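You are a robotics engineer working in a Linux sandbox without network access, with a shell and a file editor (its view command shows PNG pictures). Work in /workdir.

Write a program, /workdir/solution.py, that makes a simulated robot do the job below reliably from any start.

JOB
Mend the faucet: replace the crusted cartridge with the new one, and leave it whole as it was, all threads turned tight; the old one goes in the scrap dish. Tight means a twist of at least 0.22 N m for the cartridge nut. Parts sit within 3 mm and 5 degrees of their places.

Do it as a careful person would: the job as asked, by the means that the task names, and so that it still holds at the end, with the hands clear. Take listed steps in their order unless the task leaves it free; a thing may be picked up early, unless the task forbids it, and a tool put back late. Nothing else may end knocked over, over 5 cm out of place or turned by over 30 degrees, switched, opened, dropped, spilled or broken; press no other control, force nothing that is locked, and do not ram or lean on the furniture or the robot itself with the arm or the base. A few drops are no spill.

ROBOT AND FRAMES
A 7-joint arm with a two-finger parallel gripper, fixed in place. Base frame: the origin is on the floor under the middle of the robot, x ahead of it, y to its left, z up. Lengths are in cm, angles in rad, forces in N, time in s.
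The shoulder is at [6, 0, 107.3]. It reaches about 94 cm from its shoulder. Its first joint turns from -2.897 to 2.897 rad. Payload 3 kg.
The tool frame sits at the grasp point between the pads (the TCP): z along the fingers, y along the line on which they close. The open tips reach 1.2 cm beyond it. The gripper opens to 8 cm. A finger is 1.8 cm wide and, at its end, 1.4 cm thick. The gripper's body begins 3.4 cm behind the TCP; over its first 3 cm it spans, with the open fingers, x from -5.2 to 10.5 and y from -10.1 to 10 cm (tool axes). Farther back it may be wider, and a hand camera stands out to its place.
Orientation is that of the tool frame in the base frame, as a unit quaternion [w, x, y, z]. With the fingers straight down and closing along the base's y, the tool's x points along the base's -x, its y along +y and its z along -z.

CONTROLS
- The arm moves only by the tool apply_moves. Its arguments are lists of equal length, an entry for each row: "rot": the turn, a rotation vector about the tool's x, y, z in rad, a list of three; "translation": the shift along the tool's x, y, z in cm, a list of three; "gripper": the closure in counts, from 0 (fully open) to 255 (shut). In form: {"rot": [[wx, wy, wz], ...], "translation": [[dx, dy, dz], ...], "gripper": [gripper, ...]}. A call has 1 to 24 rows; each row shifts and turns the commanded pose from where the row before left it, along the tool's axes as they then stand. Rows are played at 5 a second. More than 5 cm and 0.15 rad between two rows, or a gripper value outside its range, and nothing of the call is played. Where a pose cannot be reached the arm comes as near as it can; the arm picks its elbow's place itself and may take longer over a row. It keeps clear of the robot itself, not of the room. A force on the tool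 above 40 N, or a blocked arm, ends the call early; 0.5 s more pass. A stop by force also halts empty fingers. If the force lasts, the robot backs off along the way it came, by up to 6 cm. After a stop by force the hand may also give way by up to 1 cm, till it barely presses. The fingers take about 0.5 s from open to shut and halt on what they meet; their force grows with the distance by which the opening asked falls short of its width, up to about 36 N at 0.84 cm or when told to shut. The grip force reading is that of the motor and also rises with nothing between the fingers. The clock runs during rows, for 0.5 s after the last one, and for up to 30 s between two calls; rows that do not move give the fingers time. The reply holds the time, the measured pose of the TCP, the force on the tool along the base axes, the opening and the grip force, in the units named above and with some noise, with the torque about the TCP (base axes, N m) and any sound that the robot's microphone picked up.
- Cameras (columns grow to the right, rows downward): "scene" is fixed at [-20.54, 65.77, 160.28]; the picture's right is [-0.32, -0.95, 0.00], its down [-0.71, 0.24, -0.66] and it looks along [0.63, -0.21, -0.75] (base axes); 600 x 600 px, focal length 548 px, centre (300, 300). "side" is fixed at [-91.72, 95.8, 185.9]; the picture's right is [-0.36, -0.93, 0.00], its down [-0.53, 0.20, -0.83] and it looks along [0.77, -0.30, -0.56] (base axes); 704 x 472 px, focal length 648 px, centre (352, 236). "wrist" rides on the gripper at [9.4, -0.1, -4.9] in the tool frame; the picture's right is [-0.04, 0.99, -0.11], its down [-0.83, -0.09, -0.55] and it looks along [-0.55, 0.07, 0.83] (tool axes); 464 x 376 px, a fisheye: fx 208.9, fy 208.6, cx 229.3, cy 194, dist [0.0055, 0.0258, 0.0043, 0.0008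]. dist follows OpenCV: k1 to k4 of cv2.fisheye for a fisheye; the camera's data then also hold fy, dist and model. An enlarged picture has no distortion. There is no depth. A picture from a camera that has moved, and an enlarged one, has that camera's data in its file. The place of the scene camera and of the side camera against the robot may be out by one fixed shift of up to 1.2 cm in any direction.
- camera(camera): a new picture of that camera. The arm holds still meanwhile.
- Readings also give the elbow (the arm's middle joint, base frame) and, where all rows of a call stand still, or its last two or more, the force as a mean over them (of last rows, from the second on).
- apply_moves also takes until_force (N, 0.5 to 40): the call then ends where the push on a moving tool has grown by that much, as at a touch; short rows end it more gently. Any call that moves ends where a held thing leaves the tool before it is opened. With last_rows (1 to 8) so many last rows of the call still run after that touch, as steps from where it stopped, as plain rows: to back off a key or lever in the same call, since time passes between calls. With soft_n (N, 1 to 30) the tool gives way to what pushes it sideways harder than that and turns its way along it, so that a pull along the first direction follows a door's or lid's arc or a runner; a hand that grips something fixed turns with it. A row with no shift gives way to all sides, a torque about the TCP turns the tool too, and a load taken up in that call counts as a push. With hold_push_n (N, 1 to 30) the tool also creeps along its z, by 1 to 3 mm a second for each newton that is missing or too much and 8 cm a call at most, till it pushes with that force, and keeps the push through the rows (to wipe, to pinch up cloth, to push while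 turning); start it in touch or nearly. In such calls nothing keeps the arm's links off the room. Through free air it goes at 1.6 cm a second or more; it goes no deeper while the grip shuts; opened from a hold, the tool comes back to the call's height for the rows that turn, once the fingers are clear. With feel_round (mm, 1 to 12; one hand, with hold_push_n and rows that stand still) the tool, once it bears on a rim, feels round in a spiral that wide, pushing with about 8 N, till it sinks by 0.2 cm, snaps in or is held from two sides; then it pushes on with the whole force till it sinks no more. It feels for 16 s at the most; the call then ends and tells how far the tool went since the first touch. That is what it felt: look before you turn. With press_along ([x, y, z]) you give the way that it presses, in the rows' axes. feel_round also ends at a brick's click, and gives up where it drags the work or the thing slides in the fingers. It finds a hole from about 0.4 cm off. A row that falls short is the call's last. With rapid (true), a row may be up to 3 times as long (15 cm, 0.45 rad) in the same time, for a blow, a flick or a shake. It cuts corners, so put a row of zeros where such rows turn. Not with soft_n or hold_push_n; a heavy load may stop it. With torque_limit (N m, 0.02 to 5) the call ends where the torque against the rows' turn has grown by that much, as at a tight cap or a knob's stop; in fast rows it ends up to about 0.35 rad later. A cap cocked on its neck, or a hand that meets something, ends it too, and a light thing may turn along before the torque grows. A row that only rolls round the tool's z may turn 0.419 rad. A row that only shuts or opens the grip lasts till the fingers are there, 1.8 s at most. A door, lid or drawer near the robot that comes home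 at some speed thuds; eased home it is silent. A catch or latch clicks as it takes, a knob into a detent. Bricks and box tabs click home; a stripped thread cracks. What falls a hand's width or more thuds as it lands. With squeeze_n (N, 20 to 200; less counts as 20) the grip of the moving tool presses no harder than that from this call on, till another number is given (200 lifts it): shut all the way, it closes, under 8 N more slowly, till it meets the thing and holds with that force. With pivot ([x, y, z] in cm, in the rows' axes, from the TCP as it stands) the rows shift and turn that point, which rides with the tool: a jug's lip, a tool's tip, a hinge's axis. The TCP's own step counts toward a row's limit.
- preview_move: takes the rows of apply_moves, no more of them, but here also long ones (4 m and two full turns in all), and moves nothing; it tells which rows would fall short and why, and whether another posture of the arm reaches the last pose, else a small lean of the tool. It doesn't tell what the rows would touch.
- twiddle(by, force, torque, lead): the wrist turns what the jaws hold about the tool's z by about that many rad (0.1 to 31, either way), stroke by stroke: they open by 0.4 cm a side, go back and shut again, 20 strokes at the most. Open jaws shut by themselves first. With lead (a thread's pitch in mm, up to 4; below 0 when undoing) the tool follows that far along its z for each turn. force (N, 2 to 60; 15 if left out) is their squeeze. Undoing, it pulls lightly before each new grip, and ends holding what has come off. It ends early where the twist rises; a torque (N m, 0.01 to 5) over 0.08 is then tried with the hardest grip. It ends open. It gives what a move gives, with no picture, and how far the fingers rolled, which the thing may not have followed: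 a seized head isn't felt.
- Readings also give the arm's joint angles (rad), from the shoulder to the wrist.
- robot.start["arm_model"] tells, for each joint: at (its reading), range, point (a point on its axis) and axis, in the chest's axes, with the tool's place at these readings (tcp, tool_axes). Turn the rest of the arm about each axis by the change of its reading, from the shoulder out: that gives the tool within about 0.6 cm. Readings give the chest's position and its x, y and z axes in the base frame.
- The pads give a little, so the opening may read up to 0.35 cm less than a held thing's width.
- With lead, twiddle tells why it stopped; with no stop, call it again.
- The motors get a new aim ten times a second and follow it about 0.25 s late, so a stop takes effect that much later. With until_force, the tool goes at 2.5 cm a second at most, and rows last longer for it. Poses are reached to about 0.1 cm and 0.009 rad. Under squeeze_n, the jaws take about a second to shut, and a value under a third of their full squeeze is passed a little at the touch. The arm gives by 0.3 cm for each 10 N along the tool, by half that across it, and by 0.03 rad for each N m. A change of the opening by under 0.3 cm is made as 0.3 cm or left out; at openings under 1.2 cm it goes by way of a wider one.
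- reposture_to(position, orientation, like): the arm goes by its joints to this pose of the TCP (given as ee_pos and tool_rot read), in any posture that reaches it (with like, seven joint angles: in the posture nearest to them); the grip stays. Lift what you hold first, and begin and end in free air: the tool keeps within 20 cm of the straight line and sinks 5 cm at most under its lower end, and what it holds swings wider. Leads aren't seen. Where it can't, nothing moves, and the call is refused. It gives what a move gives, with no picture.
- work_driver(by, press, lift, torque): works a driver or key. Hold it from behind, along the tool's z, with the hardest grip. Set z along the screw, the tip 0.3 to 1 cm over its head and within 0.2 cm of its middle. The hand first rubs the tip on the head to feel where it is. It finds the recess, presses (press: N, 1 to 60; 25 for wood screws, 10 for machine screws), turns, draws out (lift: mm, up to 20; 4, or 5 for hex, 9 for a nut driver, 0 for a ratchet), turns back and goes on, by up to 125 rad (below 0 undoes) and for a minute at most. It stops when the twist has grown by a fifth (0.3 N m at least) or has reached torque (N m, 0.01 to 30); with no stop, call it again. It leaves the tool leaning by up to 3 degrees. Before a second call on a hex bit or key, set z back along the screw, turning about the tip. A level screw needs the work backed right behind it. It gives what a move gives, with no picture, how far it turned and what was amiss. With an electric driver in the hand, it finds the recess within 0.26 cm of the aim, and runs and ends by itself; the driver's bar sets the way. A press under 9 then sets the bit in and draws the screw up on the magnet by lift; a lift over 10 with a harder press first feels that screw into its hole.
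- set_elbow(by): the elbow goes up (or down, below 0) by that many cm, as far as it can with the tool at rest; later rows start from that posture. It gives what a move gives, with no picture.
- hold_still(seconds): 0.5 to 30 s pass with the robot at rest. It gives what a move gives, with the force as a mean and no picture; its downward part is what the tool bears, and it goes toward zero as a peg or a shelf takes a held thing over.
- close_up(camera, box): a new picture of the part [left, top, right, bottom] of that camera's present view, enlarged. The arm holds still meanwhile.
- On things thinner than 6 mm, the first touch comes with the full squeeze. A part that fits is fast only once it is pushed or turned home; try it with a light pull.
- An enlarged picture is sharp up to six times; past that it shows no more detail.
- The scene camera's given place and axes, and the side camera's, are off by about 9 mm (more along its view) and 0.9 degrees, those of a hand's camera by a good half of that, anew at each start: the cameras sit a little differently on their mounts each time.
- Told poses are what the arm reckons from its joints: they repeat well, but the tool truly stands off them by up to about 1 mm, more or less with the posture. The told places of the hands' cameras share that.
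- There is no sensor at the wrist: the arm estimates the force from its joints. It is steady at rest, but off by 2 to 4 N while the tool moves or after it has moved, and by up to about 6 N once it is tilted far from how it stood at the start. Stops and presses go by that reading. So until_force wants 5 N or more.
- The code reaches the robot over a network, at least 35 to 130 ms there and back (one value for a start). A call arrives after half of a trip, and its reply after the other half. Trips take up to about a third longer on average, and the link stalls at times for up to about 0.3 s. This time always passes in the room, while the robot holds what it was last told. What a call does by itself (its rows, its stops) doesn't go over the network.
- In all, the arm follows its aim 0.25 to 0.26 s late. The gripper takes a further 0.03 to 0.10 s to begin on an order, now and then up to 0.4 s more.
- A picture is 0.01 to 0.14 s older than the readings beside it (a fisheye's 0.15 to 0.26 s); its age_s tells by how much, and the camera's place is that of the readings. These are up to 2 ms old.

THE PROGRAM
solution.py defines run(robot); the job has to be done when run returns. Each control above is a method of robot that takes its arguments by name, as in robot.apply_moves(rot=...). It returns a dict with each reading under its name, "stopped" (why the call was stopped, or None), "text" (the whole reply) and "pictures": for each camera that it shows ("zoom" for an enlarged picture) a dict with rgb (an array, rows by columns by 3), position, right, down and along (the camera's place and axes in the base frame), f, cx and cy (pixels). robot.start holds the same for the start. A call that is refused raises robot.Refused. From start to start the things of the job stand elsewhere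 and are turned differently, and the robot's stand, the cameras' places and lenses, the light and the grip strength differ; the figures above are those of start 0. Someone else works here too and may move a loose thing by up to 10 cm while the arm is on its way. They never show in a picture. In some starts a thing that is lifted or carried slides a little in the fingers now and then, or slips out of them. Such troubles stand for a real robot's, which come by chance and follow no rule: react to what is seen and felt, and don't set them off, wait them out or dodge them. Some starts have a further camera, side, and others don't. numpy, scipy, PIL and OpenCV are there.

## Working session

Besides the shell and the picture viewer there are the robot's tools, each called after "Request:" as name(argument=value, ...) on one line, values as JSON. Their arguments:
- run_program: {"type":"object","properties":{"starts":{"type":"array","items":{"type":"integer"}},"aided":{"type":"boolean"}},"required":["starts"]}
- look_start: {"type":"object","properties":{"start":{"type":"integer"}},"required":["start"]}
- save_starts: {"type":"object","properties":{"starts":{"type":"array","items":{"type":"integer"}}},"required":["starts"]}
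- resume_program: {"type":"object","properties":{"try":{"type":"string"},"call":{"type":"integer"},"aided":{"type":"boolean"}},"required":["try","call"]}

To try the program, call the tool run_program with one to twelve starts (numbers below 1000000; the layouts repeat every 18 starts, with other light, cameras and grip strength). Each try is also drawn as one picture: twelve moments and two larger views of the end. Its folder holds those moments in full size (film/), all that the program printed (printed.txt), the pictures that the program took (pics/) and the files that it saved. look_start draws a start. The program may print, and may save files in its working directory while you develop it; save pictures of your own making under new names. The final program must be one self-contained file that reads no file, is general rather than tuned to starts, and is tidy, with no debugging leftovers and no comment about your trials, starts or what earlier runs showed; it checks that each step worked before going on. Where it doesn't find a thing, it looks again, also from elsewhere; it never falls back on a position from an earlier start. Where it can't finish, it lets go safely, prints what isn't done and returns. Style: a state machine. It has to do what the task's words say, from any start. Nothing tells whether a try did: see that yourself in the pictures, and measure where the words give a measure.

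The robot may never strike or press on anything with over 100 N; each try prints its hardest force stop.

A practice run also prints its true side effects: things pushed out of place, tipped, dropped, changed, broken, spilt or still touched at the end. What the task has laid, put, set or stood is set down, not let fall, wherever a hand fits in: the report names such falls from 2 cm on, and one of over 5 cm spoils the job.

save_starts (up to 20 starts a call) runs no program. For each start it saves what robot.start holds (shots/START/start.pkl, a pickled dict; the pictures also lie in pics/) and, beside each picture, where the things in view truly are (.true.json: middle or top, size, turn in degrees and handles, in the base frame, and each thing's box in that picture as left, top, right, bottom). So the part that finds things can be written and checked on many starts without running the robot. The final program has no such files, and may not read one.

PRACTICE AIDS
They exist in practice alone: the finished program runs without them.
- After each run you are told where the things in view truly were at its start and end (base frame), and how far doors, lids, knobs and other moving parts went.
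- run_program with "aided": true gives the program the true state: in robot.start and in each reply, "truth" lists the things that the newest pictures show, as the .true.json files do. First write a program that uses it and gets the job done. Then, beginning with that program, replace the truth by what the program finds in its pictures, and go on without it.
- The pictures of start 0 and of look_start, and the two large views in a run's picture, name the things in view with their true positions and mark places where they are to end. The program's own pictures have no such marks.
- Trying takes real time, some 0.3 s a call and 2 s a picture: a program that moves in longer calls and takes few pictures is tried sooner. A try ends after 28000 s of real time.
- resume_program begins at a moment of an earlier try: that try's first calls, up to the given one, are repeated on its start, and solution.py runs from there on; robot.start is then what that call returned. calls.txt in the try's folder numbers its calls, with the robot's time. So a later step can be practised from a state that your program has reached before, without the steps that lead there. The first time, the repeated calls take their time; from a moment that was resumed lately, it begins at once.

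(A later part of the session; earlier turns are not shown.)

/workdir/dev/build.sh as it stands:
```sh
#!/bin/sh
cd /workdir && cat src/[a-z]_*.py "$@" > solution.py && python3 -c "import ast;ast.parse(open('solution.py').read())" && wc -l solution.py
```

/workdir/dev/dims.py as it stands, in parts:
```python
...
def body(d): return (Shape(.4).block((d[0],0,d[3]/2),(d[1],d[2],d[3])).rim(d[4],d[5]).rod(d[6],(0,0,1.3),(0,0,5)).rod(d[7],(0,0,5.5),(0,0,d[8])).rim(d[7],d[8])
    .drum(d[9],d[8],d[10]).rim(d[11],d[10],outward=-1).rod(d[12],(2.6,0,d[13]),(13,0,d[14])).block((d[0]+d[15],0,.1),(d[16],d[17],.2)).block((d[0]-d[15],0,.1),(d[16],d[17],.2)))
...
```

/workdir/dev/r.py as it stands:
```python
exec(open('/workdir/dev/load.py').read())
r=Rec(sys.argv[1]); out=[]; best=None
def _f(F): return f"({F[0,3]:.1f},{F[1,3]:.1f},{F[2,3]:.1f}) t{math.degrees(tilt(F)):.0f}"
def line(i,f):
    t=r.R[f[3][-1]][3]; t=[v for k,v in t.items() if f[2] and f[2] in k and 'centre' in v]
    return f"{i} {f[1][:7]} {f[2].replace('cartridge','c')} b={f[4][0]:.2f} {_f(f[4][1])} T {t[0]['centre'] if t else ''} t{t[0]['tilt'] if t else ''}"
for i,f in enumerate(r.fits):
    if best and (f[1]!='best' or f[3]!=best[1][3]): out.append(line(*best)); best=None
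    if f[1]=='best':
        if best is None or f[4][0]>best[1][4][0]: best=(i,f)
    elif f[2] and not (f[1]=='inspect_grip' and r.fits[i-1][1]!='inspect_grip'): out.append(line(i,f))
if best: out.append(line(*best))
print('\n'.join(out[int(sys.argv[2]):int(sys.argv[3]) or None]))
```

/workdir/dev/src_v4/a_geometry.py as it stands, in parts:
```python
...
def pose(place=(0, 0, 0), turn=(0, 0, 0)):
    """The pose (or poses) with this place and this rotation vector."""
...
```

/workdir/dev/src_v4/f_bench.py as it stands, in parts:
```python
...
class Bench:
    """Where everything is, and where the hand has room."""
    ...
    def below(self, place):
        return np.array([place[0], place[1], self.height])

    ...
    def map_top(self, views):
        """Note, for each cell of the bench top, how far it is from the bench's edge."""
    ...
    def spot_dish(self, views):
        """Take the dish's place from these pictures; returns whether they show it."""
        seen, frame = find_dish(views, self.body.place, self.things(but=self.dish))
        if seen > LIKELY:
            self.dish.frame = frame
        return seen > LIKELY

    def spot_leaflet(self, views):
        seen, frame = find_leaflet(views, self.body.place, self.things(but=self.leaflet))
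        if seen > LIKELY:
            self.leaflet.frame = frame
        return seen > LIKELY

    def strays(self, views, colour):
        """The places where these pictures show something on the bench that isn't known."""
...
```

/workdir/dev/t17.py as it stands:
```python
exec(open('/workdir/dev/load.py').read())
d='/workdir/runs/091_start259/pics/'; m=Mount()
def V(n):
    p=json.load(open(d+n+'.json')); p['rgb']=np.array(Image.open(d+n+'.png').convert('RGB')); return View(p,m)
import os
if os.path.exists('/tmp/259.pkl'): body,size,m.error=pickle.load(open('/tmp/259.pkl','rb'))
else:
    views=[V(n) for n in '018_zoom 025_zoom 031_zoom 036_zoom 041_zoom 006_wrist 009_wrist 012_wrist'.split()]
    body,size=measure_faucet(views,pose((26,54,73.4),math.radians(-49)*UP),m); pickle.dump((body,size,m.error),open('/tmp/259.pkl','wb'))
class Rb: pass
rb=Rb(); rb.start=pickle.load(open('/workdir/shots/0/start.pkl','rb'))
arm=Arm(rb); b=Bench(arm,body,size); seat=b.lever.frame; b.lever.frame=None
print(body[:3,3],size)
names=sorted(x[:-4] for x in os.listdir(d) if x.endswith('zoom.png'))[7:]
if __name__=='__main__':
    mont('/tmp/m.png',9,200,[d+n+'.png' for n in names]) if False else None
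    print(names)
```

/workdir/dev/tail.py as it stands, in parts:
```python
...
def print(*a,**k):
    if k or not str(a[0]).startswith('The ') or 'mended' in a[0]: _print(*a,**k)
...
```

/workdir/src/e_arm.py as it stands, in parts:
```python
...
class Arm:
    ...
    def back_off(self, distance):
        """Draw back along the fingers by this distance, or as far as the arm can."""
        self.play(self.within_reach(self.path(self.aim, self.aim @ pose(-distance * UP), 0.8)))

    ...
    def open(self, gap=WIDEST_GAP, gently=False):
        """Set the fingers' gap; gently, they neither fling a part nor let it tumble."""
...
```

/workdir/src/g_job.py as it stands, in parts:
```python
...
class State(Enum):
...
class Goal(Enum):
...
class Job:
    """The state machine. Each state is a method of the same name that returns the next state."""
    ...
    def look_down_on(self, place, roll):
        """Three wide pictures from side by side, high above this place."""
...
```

```bash
cd /workdir && cp dev/clean_v7.py solution.py; awk '/^APPROACH/{c++} c>=1' runs/092_start259/log.txt | head -90 | cut -c1-210
```

```text
APPROACH n=33 lever (25.92,54.04,83.30) y-48.5 t0.0 TRUE (26.00,54.04,83.3) y-49.0 t0
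      34 apply_m t=55.9 n=1  p=[25.81, 53.93, 90.45] F=[0.8, -2.4, -4.4] Mz=-0.07 gap=8.0 j7=-2.871 j3=0.634 cy=115.0   
      35 set_elb t=57.1 n=0 {'by': 20} p=[25.81, 53.96, 90.47] F=[-1.1, -2.1, -3.3] Mz=0.12 gap=8.0 j7=-2.979 j3=0.356 cy=115.0   
      36 apply_m t=60.9 n=16  p=[25.9, 54.11, 88.47] F=[-1.4, -0.2, -2.9] Mz=-0.05 gap=8.0 j7=-1.072 j3=0.03 cy=115.0   
      37 apply_m t=61.6 n=1 {'until_force': 10} p=[25.85, 54.03, 88.16] F=[-0.1, -1.6, -1.5] Mz=0.12 gap=8.0 j7=-1.07 j3=0.026 cy=115.0   
    search<confirm pic10 b=0.88 (25.93,54.04,83.31) y-48.8 t0.3 n=4 0.2s TRUE (26.00,54.04,83.3) y-49.0 t0
      40 apply_m t=64.1 n=2  p=[25.86, 54.02, 88.17] F=[-0.1, -1.7, -1.4] Mz=0.13 gap=6.4 j7=-1.07 j3=0.026 cy=115.0   
      41 apply_m t=66.0 n=7 {'until_force': 8} p=[25.98, 54.04, 85.33] F=[-0.9, -1.5, -2.9] Mz=-0.01 gap=6.4 j7=-1.047 j3=0.023 cy=115.0   
GRIP n=41 lever (25.93,54.04,83.31) y-48.8 t0.3 TRUE (26.00,54.04,83.3) y-49.0 t0
      42 apply_m t=67.8 n=5  p=[25.98, 54.05, 85.33] F=[-0.7, -1.4, -3.1] Mz=-0.02 gap=4.4 j7=-1.049 j3=0.023 cy=115.0   
      43 apply_m t=69.1 n=3 {'squeeze_n': 28} p=[25.93, 54.0, 85.33] F=[-0.9, -5.1, -1.3] Mz=0.02 gap=3.9 j7=-1.047 j3=0.024 cy=115.0   
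LIFT n=43 lever (25.93,54.04,83.31) y-48.8 t0.3 TRUE (26.00,54.04,83.3) y-49.0 t0
      44 apply_m t=72.0 n=11  p=[25.95, 54.13, 87.04] F=[0.2, -0.5, -4.8] Mz=0.05 gap=3.9 j7=-1.049 j3=0.028 cy=115.0 pop  
      45 apply_m t=73.2 n=3  p=[25.94, 54.08, 88.19] F=[0.9, -1.1, -3.6] Mz=0.14 gap=3.9 j7=-1.049 j3=0.031 cy=115.0   
    search<inspect_grip pic11 b=0.61 (25.91,54.17,86.17) y-48.7 t0.3 n=4 0.1s TRUE (26.00,54.14,86.2) y-49.0 t0
    search<inspect_grip pic11 b=0.67 (25.93,54.08,86.21) y-49.0 t2.4 n=16 0.1s TRUE (26.00,54.14,86.2) y-49.0 t0
PARK n=47 lever (25.93,54.08,86.21) y-49.0 t2.4 TRUE (26.00,54.14,86.2) y-49.0 t0
      48 apply_m t=75.8 n=2  p=[25.99, 54.09, 90.91] F=[0.6, -1.4, -4.2] Mz=0.14 gap=3.9 j7=-1.051 j3=0.038 cy=115.0   
      49 apply_m t=79.7 n=16  p=[55.82, 48.99, 83.26] F=[1.0, -1.6, -2.9] Mz=0.01 gap=1.9 j7=-1.033 j3=-0.134 cy=115.0   stopped in row 16: the held thing left the tool; the commanded pose is
  !! Dropped('it slipped out of the fingers')
SEEK n=49 lever (55.87,49.05,81.28) y-80.2 t0.3 TRUE (52.08,49.75,73.4) y-73.0 t0
      50 apply_m t=81.7 n=6  p=[55.79, 49.01, 83.25] F=[0.0, -0.7, -2.4] Mz=0.06 gap=4.3 j7=-1.033 j3=-0.134 cy=115.0   
      51 apply_m t=83.6 n=7  p=[55.65, 48.92, 88.19] F=[0.0, -1.2, -2.1] Mz=0.21 gap=4.3 j7=-1.023 j3=-0.136 cy=115.0   
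    search<on_a_finger pic12 b=0.32 (55.62,49.07,87.01) y-81.2 t3.3 n=16 0.2s TRUE (52.08,49.75,73.4) y-73.0 t0
      54 apply_m t=86.3 n=4  p=[55.65, 48.88, 99.33] F=[-0.4, -1.9, -3.4] Mz=0.06 gap=4.3 j7=-1.004 j3=-0.131 cy=115.0   
      55 apply_m t=87.4 n=2  p=[55.66, 48.89, 99.37] F=[0.5, -1.8, -2.7] Mz=0.08 gap=8.0 j7=-1.004 j3=-0.131 cy=115.0   
      56 apply_m t=91.7 n=17  p=[61.84, 48.98, 99.35] F=[-0.2, -0.9, -1.1] Mz=0.1 gap=8.0 j7=-3.129 j3=0.175 cy=115.0   
      57 apply_m t=93.1 n=4  p=[61.91, 49.11, 92.28] F=[-0.7, -0.6, -2.0] Mz=0.35 gap=8.0 j7=-3.114 j3=0.176 cy=115.0   
      58 apply_m t=96.0 n=10 {'until_force': 10} p=[61.91, 49.1, 86.33] F=[-1.1, -0.7, -2.1] Mz=-0.02 gap=8.0 j7=-3.103 j3=0.176 cy=115.0   
      61 apply_m t=101.6 n=19  p=[55.86, 49.1, 86.36] F=[0.1, -2.0, -2.0] Mz=0.15 gap=8.0 j7=-0.897 j3=-0.236 cy=115.0   
      62 apply_m t=102.3 n=1 {'until_force': 10} p=[55.96, 49.08, 86.35] F=[-0.5, -1.2, -3.7] Mz=0.18 gap=8.0 j7=-0.908 j3=-0.234 cy=115.0   
      65 apply_m t=107.9 n=18  p=[49.89, 49.06, 91.31] F=[0.5, -1.6, -2.7] Mz=-0.03 gap=8.0 j7=1.323 j3=-0.688 cy=115.0   
      66 apply_m t=110.4 n=9 {'until_force': 10} p=[49.89, 49.05, 86.38] F=[0.8, -0.3, -1.8] Mz=0.15 gap=8.0 j7=1.292 j3=-0.628 cy=115.0   
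    search<best pic15 b=0.66 (52.03,49.86,73.39) y-72.9 t0.5 n=2712 1.1s TRUE (52.08,49.75,73.4) y-73.0 t0
    search<best pic15 b=0.27 (53.18,50.24,75.20) y-69.9 t90.2 n=2712 0.9s TRUE (52.08,49.75,73.4) y-73.0 t0
    search<best pic15 b=0.46 (52.06,49.88,75.85) y-73.8 t179.7 n=2712 0.9s TRUE (52.08,49.75,73.4) y-73.0 t0
    search<best pic15 b=0.23 (50.66,49.43,75.22) y-75.4 t89.7 n=2712 0.9s TRUE (52.08,49.75,73.4) y-73.0 t0
    search<best pic15 b=0.67 (52.03,49.85,73.38) y-72.8 t0.7 n=64 0.7s TRUE (52.08,49.75,73.4) y-73.0 t0
    search<best pic15 b=0.67 (51.96,49.83,73.37) y-73.0 t2.6 n=15000 1.8s TRUE (52.08,49.75,73.4) y-73.0 t0
VERIFY n=68 lever (52.03,49.86,73.39) y-72.9 t0.5 TRUE (52.08,49.75,73.4) y-73.0 t0
NEXT_STEP n=68 shroud (25.92,54.04,79.63) y-48.5 t0.0 TRUE (26.00,54.00,79.7) y-49.0 t0
APPROACH n=68 shroud (25.92,54.04,79.63) y-48.5 t0.0 TRUE (26.00,54.00,79.7) y-49.0 t0
      69 apply_m t=119.9 n=3  p=[49.81, 49.06, 92.91] F=[0.9, 0.6, -3.3] Mz=0.2 gap=8.0 j7=1.328 j3=-0.703 cy=115.0   
      70 set_elb t=121.3 n=0 {'by': 20} p=[49.91, 49.05, 92.92] F=[-0.8, -1.6, -1.7] Mz=0.01 gap=8.0 j7=1.517 j3=-0.253 cy=115.0   
      71 apply_m t=125.6 n=18  p=[25.92, 53.91, 86.93] F=[-1.4, -1.8, -1.4] Mz=0.22 gap=8.0 j7=-0.119 j3=0.22 cy=115.0   
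      72 apply_m t=126.8 n=3 {'until_force': 10} p=[25.92, 54.09, 85.23] F=[0.3, -1.1, -1.5] Mz=0.08 gap=8.0 j7=-0.106 j3=0.211 cy=115.0   
    search<confirm pic16 b=0.88 (25.93,53.98,79.73) y-48.5 t0.2 n=4 0.2s TRUE (26.00,54.00,79.7) y-49.0 t0
      75 apply_m t=129.8 n=6 {'until_force': 8} p=[25.91, 53.97, 82.88] F=[1.2, -2.4, -1.3] Mz=0.04 gap=8.0 j7=-0.087 j3=0.199 cy=115.0   
GRIP n=75 shroud (25.93,53.98,79.73) y-48.5 t0.2 TRUE (26.00,54.00,79.7) y-49.0 t0
      76 apply_m t=131.6 n=6  p=[25.91, 53.95, 82.86] F=[1.2, -2.3, -1.4] Mz=0.05 gap=5.79 j7=-0.087 j3=0.199 cy=115.0   
      77 apply_m t=133.0 n=3 {'squeeze_n': 28} p=[25.9, 53.95, 82.86] F=[0.9, -2.6, -1.6] Mz=0.04 gap=5.25 j7=-0.086 j3=0.199 cy=115.0   
LIFT n=77 shroud (25.93,53.98,79.73) y-48.5 t0.2 TRUE (26.00,54.00,79.7) y-49.0 t0
      78 apply_m t=135.7 n=11  p=[25.88, 53.89, 84.51] F=[0.4, -0.8, -4.6] Mz=-0.08 gap=5.25 j7=-0.094 j3=0.209 cy=115.0 pop  
      79 apply_m t=137.9 n=8  p=[25.89, 53.91, 89.3] F=[-0.1, -0.1, -2.3] Mz=0.06 gap=5.25 j7=-0.119 j3=0.237 cy=115.0   
    search<inspect_grip pic17 b=0.88 (25.90,53.91,86.17) y-48.5 t0.1 n=4 0.1s TRUE (25.90,54.00,86.1) y-49.0 t0
    search<inspect_grip pic17 b=0.90 (25.90,53.92,86.15) y-48.5 t0.1 n=16 0.1s TRUE (25.90,54.00,86.1) y-49.0 t0
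PARK n=81 shroud (25.90,53.91,86.17) y-48.5 t0.1 TRUE (25.90,54.00,86.1) y-49.0 t0
      82 apply_m t=140.3 n=2  p=[25.87, 53.9, 92.01] F=[0.3, -1.2, -3.4] Mz=0.04 gap=5.25 j7=-0.131 j3=0.25 cy=115.0   
      83 apply_m t=142.8 n=10  p=[13.34, 69.0, 84.33] F=[-0.5, 0.3, -3.0] Mz=0.08 gap=5.25 j7=-0.457 j3=0.314 cy=115.0   
      84 apply_m t=143.6 n=1 {'until_force': 12} p=[13.44, 69.01, 84.58] F=[-0.2, -0.6, -1.8] Mz=0.16 gap=5.25 j7=-0.466 j3=0.321 cy=115.0   
      85 apply_m t=144.3 n=1 {'until_force': 10} p=[13.47, 69.07, 84.48] F=[0.0, -0.7, -2.4] Mz=0.11 gap=5.25 j7=-0.471 j3=0.321 cy=115.0   
      88 apply_m t=148.4 n=10 {'until_force': 8} p=[13.36, 69.11, 78.53] F=[0.0, -0.6, -2.9] Mz=0.07 gap=5.25 j7=-0.452 j3=0.293 cy=115.0   
      89 apply_m t=152.2 n=20 {'until_force': 6} p=[13.39, 69.09, 76.58] F=[-0.3, -2.3, -3.0] Mz=0.01 gap=5.25 j7=-0.449 j3=0.284 cy=115.0   stopped in row 16: the force on the tool changed by as much as was as
RELEASE n=89 shroud (13.40,69.10,73.36) y-9.3 t0.3 TRUE (13.40,69.10,73.4) y-10.0 t0
      90 apply_m t=154.3 n=7  p=[13.39, 69.09, 76.57] F=[-0.5, -1.9, -3.7] Mz=0.02 gap=7.82 j7=-0.449 j3=0.284 cy=115.0   
      91 apply_m t=155.6 n=4  p=[13.38, 69.06, 79.57] F=[0.4, -1.2, -4.1] Mz=-0.02 gap=7.82 j7=-0.454 j3=0.302 cy=115.0   
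      92 apply_m t=156.4 n=1  p=[13.37, 69.02, 80.49] F=[-1.1, -1.4, -2.0] Mz=-0.01 gap=7.82 j7=-0.456 j3=0.307 cy=115.0   
    search<confirm pic19 b=0.90 (13.48,69.32,73.36) y-9.3 t0.3 n=4 0.2s TRUE (13.50,69.20,73.4) y-10.0 t0
VERIFY n=94 shroud (13.48,69.32,73.36) y-9.3 t0.3 TRUE (13.50,69.20,73.4) y-10.0 t0
NEXT_STEP n=94 cartridge nut (25.92,54.04,80.30) y-48.5 t0.0 TRUE (26.00,54.00,80.3) y-49.0 t0
APPROACH n=94 cartridge nut (25.92,54.04,80.30) y-48.5 t0.0 TRUE (26.00,54.00,80.3) y-49.0 t0
      95 apply_m t=159.3 n=2  p=[13.42, 69.07, 84.83] F=[-0.5, -1.5, -4.1] Mz=0.18 gap=7.82 j7=-0.468 j3=0.332 cy=115.0   
      96 apply_m t=161.3 n=7  p=[25.82, 53.98, 88.74] F=[0.6, -3.7, -0.6] Mz=-0.01 gap=7.82 j7=-0.124 j3=0.241 cy=115.0   
      97 apply_m t=163.4 n=7 {'until_force': 10} p=[26.03, 54.09, 84.78] F=[-1.4, -0.8, -0.6] Mz=0.04 gap=7.82 j7=-0.091 j3=0.216 cy=115.0   
    search<confirm pic20 b=0.88 (25.94,54.02,80.29) y-48.5 t0.6 n=4 0.2s TRUE (26.00,54.00,80.3) y-49.0 t0
      100 apply_m t=165.7 n=2  p=[26.03, 54.08, 84.78] F=[-1.4, -0.7, -0.5] Mz=0.06 gap=7.23 j7=-0.091 j3=0.216 cy=115.0   
      101 apply_m t=167.6 n=7 {'until_force': 8} p=[26.0, 54.0, 82.22] F=[-0.4, -0.7, -1.6] Mz=0.1 gap=7.23 j7=-0.077 j3=0.204 cy=115.0   
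GRIP n=101 cartridge nut (25.94,54.02,80.29) y-48.5 t0.6 TRUE (26.00,54.00,80.3) y-49.0 t0
      102 apply_m t=169.4 n=5  p=[25.95, 54.0, 82.23] F=[-1.1, -1.5, -1.9] Mz=0.06 gap=5.23 j7=-0.075 j3=0.204 cy=115.0   
      103 apply_m t=170.9 n=3 {'squeeze_n': 28} p=[25.93, 54.0, 82.24] F=[-1.1, -1.2, -2.8] Mz=0.07 gap=4.69 j7=-0.075 j3=0.206 cy=115.0   
UNSCREW n=103 cartridge nut (25.94,54.02,80.29) y-48.5 t0.6 TRUE (26.00,54.00,80.3) y-49.0 t0
      104 apply_m t=175.5 n=16 {'torque_limit': 1.4} p=[25.94, 54.01, 82.29] F=[-0.3, -2.7, -4.1] Mz=0.06 gap=4.69 j7=-1.925 j3=0.593 cy=115.0   
      105 apply_m t=176.5 n=9 {'until_force': 7} p=[25.94, 54.01, 82.29] F=[-0.9, -2.0, -2.7] Mz=0.04 gap=4.69 j7=-1.923 j3=0.593 cy=115.0   stopped in row 2: the force on the tool changed by as much as was ask
      106 apply_m t=178.4 n=2  p=[25.93, 54.02, 82.19] F=[-0.1, -0.4, -1.9] Mz=-0.03 gap=7.18 j7=-1.922 j3=0.592 cy=115.0   
      107 apply_m t=183.8 n=24  p=[25.94, 53.96, 82.19] F=[1.4, -2.1, -1.5] Mz=0.02 gap=7.18 j7=0.757 j3=0.059 cy=115.0   
      108 apply_m t=184.5 n=1 {'until_force': 12} p=[25.98, 54.06, 82.3] F=[-0.2, -2.0, -1.8] Mz=-0.02 gap=7.18 j7=0.754 j3=0.061 cy=115.0   
      109 apply_m t=186.3 n=5  p=[25.98, 54.05, 82.3] F=[0.0, -0.8, -1.3] Mz=0.02 gap=5.3 j7=0.745 j3=0.063 cy=115.0   
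      110 apply_m t=188.1 n=3 {'squeeze_n': 28} p=[25.99, 54.03, 82.29] F=[0.1, -1.4, -0.6] Mz=-0.03 gap=4.67 j7=0.745 j3=0.063 cy=115.0   
      111 apply_m t=193.5 n=24 {'torque_limit': 1.4} p=[25.9, 54.01, 82.37] F=[-2.6, -5.7, -5.3] Mz=0.21 gap=4.67 j7=-1.923 j3=0.593 cy=115.0   
      112 apply_m t=194.7 n=9 {'until_force': 7} p=[25.9, 54.01, 82.37] F=[-0.5, -5.0, -3.0] Mz=0.26 gap=4.67 j7=-1.925 j3=0.595 cy=115.0   stopped in row 4: the force on the tool changed by as much as was aske
```

```bash
cd /workdir && cat > dev/mkresume3.py <<'E'
__name__='x'
import io,contextlib
with contextlib.redirect_stdout(io.StringIO()): exec(open('/workdir/dev/t17.py').read())
print(f'''
def _survey(j):
    b=j.bench=Bench(j.arm,np.array({body.tolist()}),{size}); j.arm.mount.error=np.array({m.error.tolist()}); b.inland[:]=20
    j.arm.closure=255; j.arm.back_off(5); j.arm.open()
    v=j.look_down_on(b.body.place,0); b.spot_leaflet(v); b.spot_dish(v); b.map_top(v)
    for place in b.strays(v, "blue")[:1]: b.new.frame = pose(b.below(place))
    covers = [b.lever, b.shroud, b.nut]
    j.steps = ([(part, Goal.BENCH) for part in covers] + [(b.old, Goal.DISH)] + [(part, Goal.SEAT) for part in [b.new, *covers[::-1]]])
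    return State.SEEK
Job.survey=_survey
_run=run
def run(robot):
    robot.start['pictures']=robot.camera(camera='wrist')['pictures']; _run(robot)
''')
E
python3 dev/mkresume3.py > dev/r.py; dev/build.sh dev/tail.py dev/r.py
```

```text
2152 solution.py
```

Request:
resume_program(try="091_start259", call=49, aided=true)

```text
start 259: the program ran to its end; ended at 904 s after 435 calls; force stops 0; side effects: none; picture: runs/093_start259/film.png
truly, at the start (base frame, cm): new cartridge middle [10.5, 51.1, 76.6], turned 115.0 degrees; faucet shroud middle [26.0, 54.0, 81.4], turned -49.0 degrees; faucet lever middle [28.3, 51.4, 84.6], turned -49.0 degrees; faucet scrap top [45.2, 33.5, 73.8], turned -93.0 degrees; scrap dish middle [45.2, 33.5, 74.9], turned -93.0 degrees
truly, at the end (base frame, cm): new cartridge middle [25.9, 53.9, 81.9], turned -49.0 degrees; faucet shroud middle [26.0, 54.0, 81.4], turned -49.0 degrees; faucet lever middle [28.3, 51.4, 84.6], turned -49.0 degrees; crusted cartridge middle [45.2, 33.4, 77.0], turned -9.0 degrees; faucet scrap top [45.2, 33.5, 73.8], turned -93.0 degrees; leaflet middle [38.1, 76.4, 86.4], turned -55.0 degrees; scrap dish middle [45.2, 33.5, 74.9], turned -93.0 degrees
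The faucet is mended.
calls 434 pics 62 real 627
```

```bash
cd /workdir && cp dev/clean_v7.py solution.py; grep -v "apply_m\|set_elb" runs/093_start259/log.txt | head -50 | cut -c1-170
```

```text
    search<find_leaflet pic3 b=0.88 (30.58,71.26,73.38) y-55.5 t0.0 n=1500 1.4s 
    search<find_dish pic3 b=0.59 (45.25,33.80,73.38) y87.9 t0.0 n=720 1.1s 
SEEK n=12 lever (25.91,54.04,83.30) y-48.4 t0.0 TRUE (29.00,50.60,78.0) y-48.0 t46
    search<find_dish pic6 b=0.64 (45.20,33.69,73.38) y88.1 t0.0 n=720 1.3s TRUE (29.00,50.60,78.0) y-48.0 t46
    search<best pic9 b=0.40 (49.37,39.48,72.98) y178.0 t0.6 n=2712 1.3s TRUE (29.00,50.60,78.0) y-48.0 t46
    search<best pic9 b=0.31 (41.38,41.59,75.36) y0.0 t89.8 n=2712 1.0s TRUE (29.00,50.60,78.0) y-48.0 t46
    search<best pic9 b=0.27 (42.25,38.84,75.79) y-2.6 t179.2 n=2712 1.0s TRUE (29.00,50.60,78.0) y-48.0 t46
    search<best pic9 b=0.30 (42.35,37.19,75.28) y1.2 t90.0 n=2712 1.0s TRUE (29.00,50.60,78.0) y-48.0 t46
    search<best pic9 b=0.39 (42.36,37.21,75.03) y-0.3 t93.4 n=64 0.8s TRUE (29.00,50.60,78.0) y-48.0 t46
    search<best pic9 b=0.37 (48.54,37.47,74.08) y-178.0 t66.2 n=15000 2.0s TRUE (29.00,50.60,78.0) y-48.0 t46
    search<best pic12 b=0.22 (32.25,48.57,73.38) y126.3 t0.5 n=2712 1.3s TRUE (29.00,50.60,78.0) y-48.0 t46
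    search<best pic12 b=0.24 (32.50,48.62,75.10) y121.8 t89.9 n=2712 1.1s TRUE (29.00,50.60,78.0) y-48.0 t46
    search<best pic12 b=0.29 (33.37,51.66,76.01) y131.0 t179.9 n=2712 1.1s TRUE (29.00,50.60,78.0) y-48.0 t46
    search<best pic12 b=0.23 (34.01,49.26,75.46) y123.1 t89.8 n=2712 1.1s TRUE (29.00,50.60,78.0) y-48.0 t46
    search<best pic12 b=0.28 (32.95,48.95,75.01) y129.2 t67.4 n=64 0.9s TRUE (29.00,50.60,78.0) y-48.0 t46
    search<best pic12 b=0.43 (31.68,49.93,76.54) y-56.3 t20.1 n=15000 2.3s TRUE (29.00,50.60,78.0) y-48.0 t46
    search<best pic15 b=0.34 (25.88,53.99,85.10) y-56.0 t0.4 n=468 1.3s TRUE (29.00,50.60,78.0) y-48.0 t46
    search<best pic15 b=0.39 (25.45,53.73,85.31) y-50.2 t6.5 n=16 0.7s TRUE (29.00,50.60,78.0) y-48.0 t46
    search<best pic15 b=0.63 (26.51,53.22,84.51) y-46.6 t50.4 n=60000 5.9s TRUE (29.00,50.60,78.0) y-48.0 t46
VERIFY n=66 lever (26.51,53.22,84.51) y-46.6 t50.4 TRUE (29.00,50.60,78.0) y-48.0 t46
APPROACH n=66 lever (26.51,53.22,84.51) y-46.6 t50.4 TRUE (29.00,50.60,78.0) y-48.0 t46
    search<confirm pic16 b=0.82 (26.60,53.15,84.51) y-46.7 t50.4 n=4 0.2s TRUE (29.00,50.60,78.0) y-48.0 t46
    search<confirm pic17 b=0.75 (26.63,53.18,84.51) y-48.6 t50.4 n=4 0.2s TRUE (29.00,50.60,78.0) y-48.0 t46
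GRIP n=76 lever (26.63,53.18,84.51) y-48.6 t50.4 TRUE (29.00,50.60,78.0) y-48.0 t46
LIFT n=78 lever (26.63,53.18,84.51) y-48.6 t50.4 TRUE (29.00,50.70,78.0) y-49.0 t46
    search<inspect_grip pic18 b=0.50 (26.67,53.22,91.70) y-48.3 t50.4 n=4 0.1s TRUE (29.00,50.70,85.1) y-49.0 t46
    search<inspect_grip pic18 b=0.62 (26.63,53.22,91.86) y-48.6 t49.5 n=16 0.1s TRUE (29.00,50.70,85.1) y-49.0 t46
PARK n=82 lever (26.63,53.22,91.86) y-48.6 t49.5 TRUE (29.00,50.70,85.1) y-49.0 t46
RELEASE n=89 lever (13.33,69.09,73.38) y120.0 t0.2 TRUE (13.35,69.17,73.4) y120.0 t1
    search<confirm pic20 b=0.81 (13.22,69.10,73.38) y119.2 t0.2 n=4 0.2s TRUE (13.35,69.07,73.4) y120.0 t0
VERIFY n=95 lever (13.22,69.10,73.38) y119.2 t0.2 TRUE (13.35,69.07,73.4) y120.0 t0
NEXT_STEP n=95 shroud (25.91,54.04,79.63) y-48.4 t0.0 TRUE (26.00,54.00,79.7) y-49.0 t0
APPROACH n=95 shroud (25.91,54.04,79.63) y-48.4 t0.0 TRUE (26.00,54.00,79.7) y-49.0 t0
    search<confirm pic21 b=0.87 (25.90,53.99,79.69) y-48.4 t0.2 n=4 0.2s TRUE (26.00,54.00,79.7) y-49.0 t0
GRIP n=101 shroud (25.90,53.99,79.69) y-48.4 t0.2 TRUE (26.00,54.00,79.7) y-49.0 t0
LIFT n=103 shroud (25.90,53.99,79.69) y-48.4 t0.2 TRUE (26.00,54.00,79.7) y-49.0 t0
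    search<inspect_grip pic22 b=0.87 (25.85,53.94,86.20) y-48.4 t0.1 n=4 0.1s TRUE (25.90,53.90,86.2) y-49.0 t0
    search<inspect_grip pic22 b=0.89 (25.84,53.91,86.21) y-48.4 t0.2 n=16 0.1s TRUE (25.90,53.90,86.2) y-49.0 t0
PARK n=107 shroud (25.85,53.94,86.20) y-48.4 t0.1 TRUE (25.90,53.90,86.2) y-49.0 t0
RELEASE n=115 shroud (55.87,49.06,73.38) y-50.7 t0.3 TRUE (55.90,49.00,73.4) y-51.0 t0
    search<confirm pic24 b=0.90 (55.91,49.12,73.38) y-50.7 t0.3 n=4 0.2s TRUE (55.90,49.00,73.4) y-51.0 t0
VERIFY n=120 shroud (55.91,49.12,73.38) y-50.7 t0.3 TRUE (55.90,49.00,73.4) y-51.0 t0
NEXT_STEP n=120 cartridge nut (25.91,54.04,80.31) y-48.4 t0.0 TRUE (26.00,54.00,80.3) y-49.0 t0
APPROACH n=120 cartridge nut (25.91,54.04,80.31) y-48.4 t0.0 TRUE (26.00,54.00,80.3) y-49.0 t0
    search<confirm pic25 b=0.90 (25.90,54.00,80.31) y-48.4 t0.3 n=4 0.2s TRUE (26.00,54.00,80.3) y-49.0 t0
GRIP n=127 cartridge nut (25.90,54.00,80.31) y-48.4 t0.3 TRUE (26.00,54.00,80.3) y-49.0 t0
UNSCREW n=129 cartridge nut (25.90,54.00,80.31) y-48.4 t0.3 TRUE (26.00,54.00,80.3) y-49.0 t0
LIFT n=177 cartridge nut (25.90,54.00,80.31) y-48.4 t0.3 TRUE (25.90,54.00,82.1) y-159.0 t0
    search<inspect_grip pic26 b=0.91 (25.85,53.96,86.12) y70.4 t0.1 n=4 0.1s TRUE (25.90,54.00,86.1) y-159.0 t0
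    search<inspect_grip pic26 b=0.93 (25.91,54.00,86.16) y70.4 t0.4 n=16 0.1s TRUE (25.90,54.00,86.1) y-159.0 t0
```

```bash
cd /workdir && dev/build.sh && cmp solution.py dev/clean_v7.py && awk 'length>100' solution.py
```

```text
2075 solution.py
```

Request:
run_program(starts=[261,262,263,264,265,266,267,268,269,270,271,272])

```text
start 261: the program ran to its end; ended at 647 s after 346 calls; force stops 0; side effects: none; picture: runs/094_start261/film.png
truly, at the start (base frame, cm): new cartridge middle [24.9, 79.1, 77.5], turned -1.0 degrees; faucet shroud middle [34.7, 62.3, 82.5], turned -41.0 degrees; faucet lever middle [37.4, 59.9, 85.8], turned -41.0 degrees; faucet scrap top [63.8, 50.0, 74.5], turned -72.0 degrees
truly, at the end (base frame, cm): new cartridge middle [34.6, 62.2, 83.0], turned -42.0 degrees; faucet shroud middle [34.7, 62.3, 82.5], turned -44.0 degrees; faucet lever middle [37.4, 59.9, 85.8], turned -42.0 degrees; crusted cartridge middle [63.9, 50.3, 77.9], turned -10.0 degrees; faucet scrap top [63.8, 50.0, 74.5], turned -72.0 degrees; leaflet middle [48.9, 91.2, 88.1], turned -37.0 degrees; scrap dish middle [63.8, 50.0, 75.6], turned -72.0 degrees
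The lever is set aside.
The shroud is set aside.
The cartridge nut is set aside.
The crusted cartridge is put in the scrap dish.
The new cartridge is fitted.
The cartridge nut is fitted.
The shroud is fitted.
The lever is fitted.
The faucet is mended.

start 262: the program ran to its end; ended at 729 s after 384 calls; force stops 0; side effects: none; picture: runs/094_start262/film.png
truly, at the start (base frame, cm): new cartridge middle [34.4, 43.1, 76.3], turned -30.0 degrees; faucet shroud middle [38.5, 50.8, 81.0], turned -49.0 degrees; faucet lever middle [40.7, 48.2, 84.2], turned -49.0 degrees; faucet scrap top [55.0, 17.7, 73.5], turned -30.0 degrees; scrap dish middle [55.0, 17.7, 74.6], turned -30.0 degrees
truly, at the end (base frame, cm): new cartridge middle [38.4, 50.8, 81.6], turned -49.0 degrees; faucet shroud middle [38.5, 50.8, 81.0], turned -56.0 degrees; faucet lever middle [40.7, 48.2, 84.2], turned -49.0 degrees; crusted cartridge middle [55.2, 17.6, 76.7], turned -30.0 degrees; faucet scrap top [55.0, 17.7, 73.5], turned -30.0 degrees; leaflet middle [63.9, 73.8, 86.3], turned -54.0 degrees
The lever is set aside.
The shroud is set aside.
park (cartridge nut): it slipped out of the fingers
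The cartridge nut is set aside.
The crusted cartridge is put in the scrap dish.
The new cartridge is fitted.
The cartridge nut is fitted.
The shroud is fitted.
The lever is fitted.
The faucet is mended.

start 263: the program ran to its end; ended at 686 s after 358 calls; force stops 0; side effects: none; picture: runs/094_start263/film.png
truly, at the start (base frame, cm): new cartridge middle [44.5, 75.4, 78.0], turned 2.0 degrees; faucet shroud middle [61.6, 36.8, 82.7], turned -76.0 degrees; faucet lever middle [62.4, 33.4, 85.9], turned -76.0 degrees; faucet scrap top [57.8, 6.1, 75.3], turned -57.0 degrees; scrap dish middle [57.8, 6.1, 76.4], turned -57.0 degrees
truly, at the end (base frame, cm): new cartridge middle [61.5, 36.7, 83.2], turned -76.0 degrees; faucet shroud middle [61.6, 36.8, 82.7], turned -75.0 degrees; faucet lever middle [62.4, 33.4, 85.9], turned -76.0 degrees; crusted cartridge middle [58.1, 6.2, 78.4], turned -30.0 degrees; faucet scrap top [57.8, 6.1, 75.3], turned -57.0 degrees; scrap dish middle [57.8, 6.1, 76.4], turned -57.0 degrees; leaflet middle [98.0, 39.6, 87.4], turned -72.0 degrees
The lever is set aside.
The shroud is set aside.
The cartridge nut is set aside.
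The crusted cartridge is put in the scrap dish.
The new cartridge is fitted.
The cartridge nut is fitted.
The shroud is fitted.
The lever is fitted.
The faucet is mended.

start 264: the program ran to its end; ended at 627 s after 327 calls; force stops 0; side effects: none; picture: runs/094_start264/film.png
truly, at the start (base frame, cm): new cartridge middle [9.1, 58.3, 78.1], turned 6.0 degrees; faucet shroud middle [34.1, 54.3, 82.9], turned -45.0 degrees; faucet lever middle [36.6, 51.8, 86.2], turned -45.0 degrees; faucet scrap top [57.4, 32.4, 75.2], turned -59.0 degrees
truly, at the end (base frame, cm): new cartridge middle [34.1, 54.1, 83.4], turned -43.0 degrees; faucet shroud middle [34.1, 54.3, 82.9], turned -41.0 degrees; faucet lever middle [36.7, 51.8, 86.2], turned -45.0 degrees; crusted cartridge middle [57.2, 32.4, 78.5], turned -10.0 degrees; faucet scrap top [57.4, 32.4, 75.2], turned -59.0 degrees; leaflet middle [47.9, 73.8, 88.4], turned -58.0 degrees; scrap dish middle [57.4, 32.4, 76.3], turned -59.0 degrees
The lever is set aside.
The shroud is set aside.
The cartridge nut is set aside.
The crusted cartridge is put in the scrap dish.
The new cartridge is fitted.
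The cartridge nut is fitted.
The shroud is fitted.
The lever is fitted.
The faucet is mended.

start 265: the program ran to its end; ended at 654 s after 334 calls; force stops 0; side effects: none; picture: runs/094_start265/film.png
truly, at the start (base frame, cm): new cartridge middle [4.2, 51.7, 77.0], turned 100.0 degrees; faucet shroud middle [16.6, 59.7, 81.9], turned -32.0 degrees; faucet lever middle [19.6, 57.8, 85.2], turned -32.0 degrees; faucet scrap top [26.9, 39.5, 74.2], turned -46.0 degrees; scrap dish middle [26.9, 39.5, 75.2], turned -46.0 degrees; leaflet middle [34.8, 71.9, 87.4], turned -26.0 degrees
truly, at the end (base frame, cm): new cartridge middle [16.5, 59.6, 82.4], turned -31.0 degrees; faucet shroud middle [16.6, 59.7, 81.9], turned -34.0 degrees; faucet lever middle [19.6, 57.8, 85.2], turned -32.0 degrees; crusted cartridge middle [27.0, 39.6, 77.4], turned 10.0 degrees; faucet scrap top [26.9, 39.5, 74.2], turned -46.0 degrees; leaflet middle [34.8, 71.9, 87.4], turned -26.0 degrees; scrap dish middle [26.9, 39.5, 75.2], turned -46.0 degrees
The lever is set aside.
The shroud is set aside.
The cartridge nut is set aside.
The crusted cartridge is put in the scrap dish.
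The new cartridge is fitted.
The cartridge nut is fitted.
The shroud is fitted.
The lever is fitted.
The faucet is mended.

start 266: the program ran to its end; ended at 732 s after 364 calls; force stops 0; side effects: none; picture: runs/094_start266/film.png
truly, at the start (base frame, cm): new cartridge middle [59.1, 72.5, 77.4], turned -70.0 degrees; faucet shroud middle [58.1, 33.6, 82.2], turned -82.0 degrees; faucet lever middle [58.6, 30.0, 85.6], turned -82.0 degrees; faucet scrap top [57.1, 7.2, 74.4], turned -106.0 degrees
truly, at the end (base frame, cm): new cartridge middle [58.0, 33.6, 82.8], turned -83.0 degrees; faucet shroud middle [58.1, 33.6, 82.2], turned -121.0 degrees; faucet lever middle [58.6, 30.0, 85.6], turned -82.0 degrees; crusted cartridge middle [57.0, 7.2, 77.7], turned -30.0 degrees; faucet scrap top [57.1, 7.2, 74.4], turned -106.0 degrees; leaflet middle [85.5, 45.3, 87.6], turned -69.0 degrees; scrap dish middle [57.1, 7.2, 75.5], turned -106.0 degrees
The lever is set aside.
park (shroud): it slipped out of the fingers
The shroud is set aside.
The cartridge nut is set aside.
The crusted cartridge is put in the scrap dish.
The new cartridge is fitted.
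The cartridge nut is fitted.
The shroud is fitted.
The lever is fitted.
The faucet is mended.

start 267: the program ran to its end; ended at 648 s after 337 calls; force stops 0; side effects: none; picture: runs/094_start267/film.png
truly, at the start (base frame, cm): new cartridge middle [13.6, 77.6, 76.4], turned -156.0 degrees; faucet shroud middle [26.0, 63.5, 81.1], turned -30.0 degrees; faucet lever middle [29.0, 61.8, 84.3], turned -30.0 degrees; faucet scrap top [56.7, 38.5, 73.6], turned -66.0 degrees; scrap dish middle [56.7, 38.5, 74.6], turned -66.0 degrees
truly, at the end (base frame, cm): new cartridge middle [26.0, 63.4, 81.6], turned -30.0 degrees; faucet shroud middle [26.0, 63.5, 81.1], turned -33.0 degrees; faucet lever middle [29.0, 61.8, 84.3], turned -30.0 degrees; faucet scrap top [56.7, 38.5, 73.6], turned -66.0 degrees; leaflet middle [44.2, 86.5, 86.8], turned -12.0 degrees
The lever is set aside.
The shroud is set aside.
The cartridge nut is set aside.
The crusted cartridge is put in the scrap dish.
The new cartridge is fitted.
The cartridge nut is fitted.
The shroud is fitted.
The lever is fitted.
The faucet is mended.

start 268: the program ran to its end; ended at 1168 s after 629 calls; force stops 0; side effects: none; picture: runs/094_start268/film.png
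truly, at the start (base frame, cm): new cartridge middle [31.4, 75.5, 76.9], turned -117.0 degrees; faucet shroud middle [34.6, 46.2, 81.9], turned -48.0 degrees; faucet lever middle [37.1, 43.5, 85.4], turned -48.0 degrees; faucet scrap top [62.2, 20.0, 73.9], turned -68.0 degrees
truly, at the end (base frame, cm): new cartridge middle [34.5, 46.1, 82.5], turned -48.0 degrees; faucet shroud middle [34.6, 46.2, 81.9], turned -43.0 degrees; faucet lever middle [37.1, 43.5, 85.4], turned -47.0 degrees; crusted cartridge middle [62.1, 19.9, 77.3], turned -30.0 degrees; faucet scrap top [62.2, 20.0, 73.9], turned -68.0 degrees; leaflet middle [64.6, 53.9, 86.7], turned -68.0 degrees
park (lever): it slipped out of the fingers
The lever is set aside.
The shroud is set aside.
The cartridge nut is set aside.
The crusted cartridge is put in the scrap dish.
The new cartridge is fitted.
The cartridge nut is fitted.
The shroud is fitted.
insert (lever): it slipped out of the fingers
park (lever): it slipped out of the fingers
release (lever): it is not where it was
The lever is fitted.
The faucet is mended.

start 269: the program ran to its end; ended at 597 s after 315 calls; force stops 0; side effects: none; picture: runs/094_start269/film.png
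truly, at the start (base frame, cm): new cartridge middle [10.7, 56.3, 76.7], turned 69.0 degrees; faucet shroud middle [26.0, 54.0, 81.5], turned -44.0 degrees; faucet lever middle [28.5, 51.6, 84.8], turned -44.0 degrees; faucet scrap top [39.0, 24.3, 73.8], turned -69.0 degrees; scrap dish middle [39.0, 24.3, 74.9], turned -69.0 degrees
truly, at the end (base frame, cm): new cartridge middle [25.9, 53.9, 82.1], turned -43.0 degrees; faucet shroud middle [26.0, 54.0, 81.5], turned -44.0 degrees; faucet lever middle [28.6, 51.6, 84.8], turned -43.0 degrees; crusted cartridge middle [38.8, 24.4, 77.1], turned -10.0 degrees; faucet scrap top [39.0, 24.3, 73.8], turned -69.0 degrees; leaflet middle [43.3, 67.2, 86.2], turned -31.0 degrees; scrap dish middle [39.0, 24.3, 74.9], turned -69.0 degrees
The lever is set aside.
The shroud is set aside.
The cartridge nut is set aside.
The crusted cartridge is put in the scrap dish.
The new cartridge is fitted.
The cartridge nut is fitted.
The shroud is fitted.
The lever is fitted.
The faucet is mended.

start 270: the program ran to its end; ended at 671 s after 329 calls; force stops 1, the hardest at 42 N; side effects: none; picture: runs/094_start270/film.png
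truly, at the start (base frame, cm): new cartridge middle [33.4, 69.1, 77.1], turned -175.0 degrees; faucet shroud middle [36.0, 55.2, 81.9], turned -43.0 degrees; faucet lever middle [38.6, 52.8, 85.2], turned -43.0 degrees; faucet scrap top [41.8, 30.5, 74.2], turned -30.0 degrees; scrap dish middle [41.8, 30.5, 75.2], turned -30.0 degrees
truly, at the end (base frame, cm): new cartridge middle [35.9, 55.1, 82.4], turned -41.0 degrees; faucet shroud middle [36.0, 55.2, 81.9], turned -42.0 degrees; faucet lever middle [38.6, 52.8, 85.2], turned -41.0 degrees; crusted cartridge middle [41.9, 30.7, 77.5], turned -10.0 degrees; faucet scrap top [41.8, 30.5, 74.2], turned -30.0 degrees; leaflet middle [43.9, 81.0, 87.2], turned -47.0 degrees; scrap dish middle [41.8, 30.5, 75.2], turned -30.0 degrees
The lever is set aside.
The shroud is set aside.
The cartridge nut is set aside.
The crusted cartridge is put in the scrap dish.
The new cartridge is fitted.
The cartridge nut is fitted.
The shroud is fitted.
The lever is fitted.
The faucet is mended.

start 271: the program ran to its end; ended at 730 s after 381 calls; force stops 0; side effects: none; picture: runs/094_start271/film.png
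truly, at the start (base frame, cm): new cartridge middle [45.3, 21.9, 77.1], turned -180.0 degrees; faucet shroud middle [57.5, 9.1, 82.0], turned -97.0 degrees; faucet lever middle [57.0, 5.5, 85.4], turned -97.0 degrees; faucet scrap top [45.3, -12.7, 74.1], turned -76.0 degrees; scrap dish middle [45.3, -12.7, 75.1], turned -76.0 degrees
truly, at the end (base frame, cm): new cartridge middle [57.4, 9.1, 82.6], turned -97.0 degrees; faucet shroud middle [57.5, 9.1, 82.0], turned -97.0 degrees; faucet lever middle [57.1, 5.5, 85.4], turned -97.0 degrees; crusted cartridge middle [45.7, -12.6, 77.5], turned -70.0 degrees; faucet scrap top [45.3, -12.7, 74.1], turned -76.0 degrees; leaflet middle [80.6, 8.5, 86.8], turned -100.0 degrees; scrap dish middle [45.3, -12.7, 75.1], turned -76.0 degrees
The lever is set aside.
The shroud is set aside.
The cartridge nut is set aside.
The crusted cartridge is put in the scrap dish.
The new cartridge is fitted.
approach (cartridge nut): it is not where it was
The cartridge nut is fitted.
The shroud is fitted.
The lever is fitted.
The faucet is mended.

start 272: the program ran to its end; ended at 600 s after 314 calls; force stops 0; side effects: none; picture: runs/094_start272/film.png
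truly, at the start (base frame, cm): new cartridge middle [17.5, 71.1, 77.7], turned 33.0 degrees; faucet shroud middle [48.3, 56.5, 82.5], turned -47.0 degrees; faucet lever middle [50.7, 53.9, 85.7], turned -47.0 degrees; faucet scrap top [71.0, 30.5, 74.8], turned -8.0 degrees
truly, at the end (base frame, cm): new cartridge middle [48.2, 56.4, 83.0], turned -46.0 degrees; faucet shroud middle [48.3, 56.5, 82.5], turned -50.0 degrees; faucet lever middle [50.8, 53.9, 85.7], turned -46.0 degrees; crusted cartridge middle [71.1, 30.4, 78.0], turned -9.0 degrees; faucet scrap top [71.0, 30.5, 74.8], turned -8.0 degrees; leaflet middle [59.5, 74.2, 86.7], turned -55.0 degrees; scrap dish middle [71.0, 30.5, 75.8], turned -8.0 degrees
The lever is set aside.
The shroud is set aside.
The cartridge nut is set aside.
The crusted cartridge is put in the scrap dish.
The new cartridge is fitted.
The cartridge nut is fitted.
The shroud is fitted.
The lever is fitted.
The faucet is mended.
```

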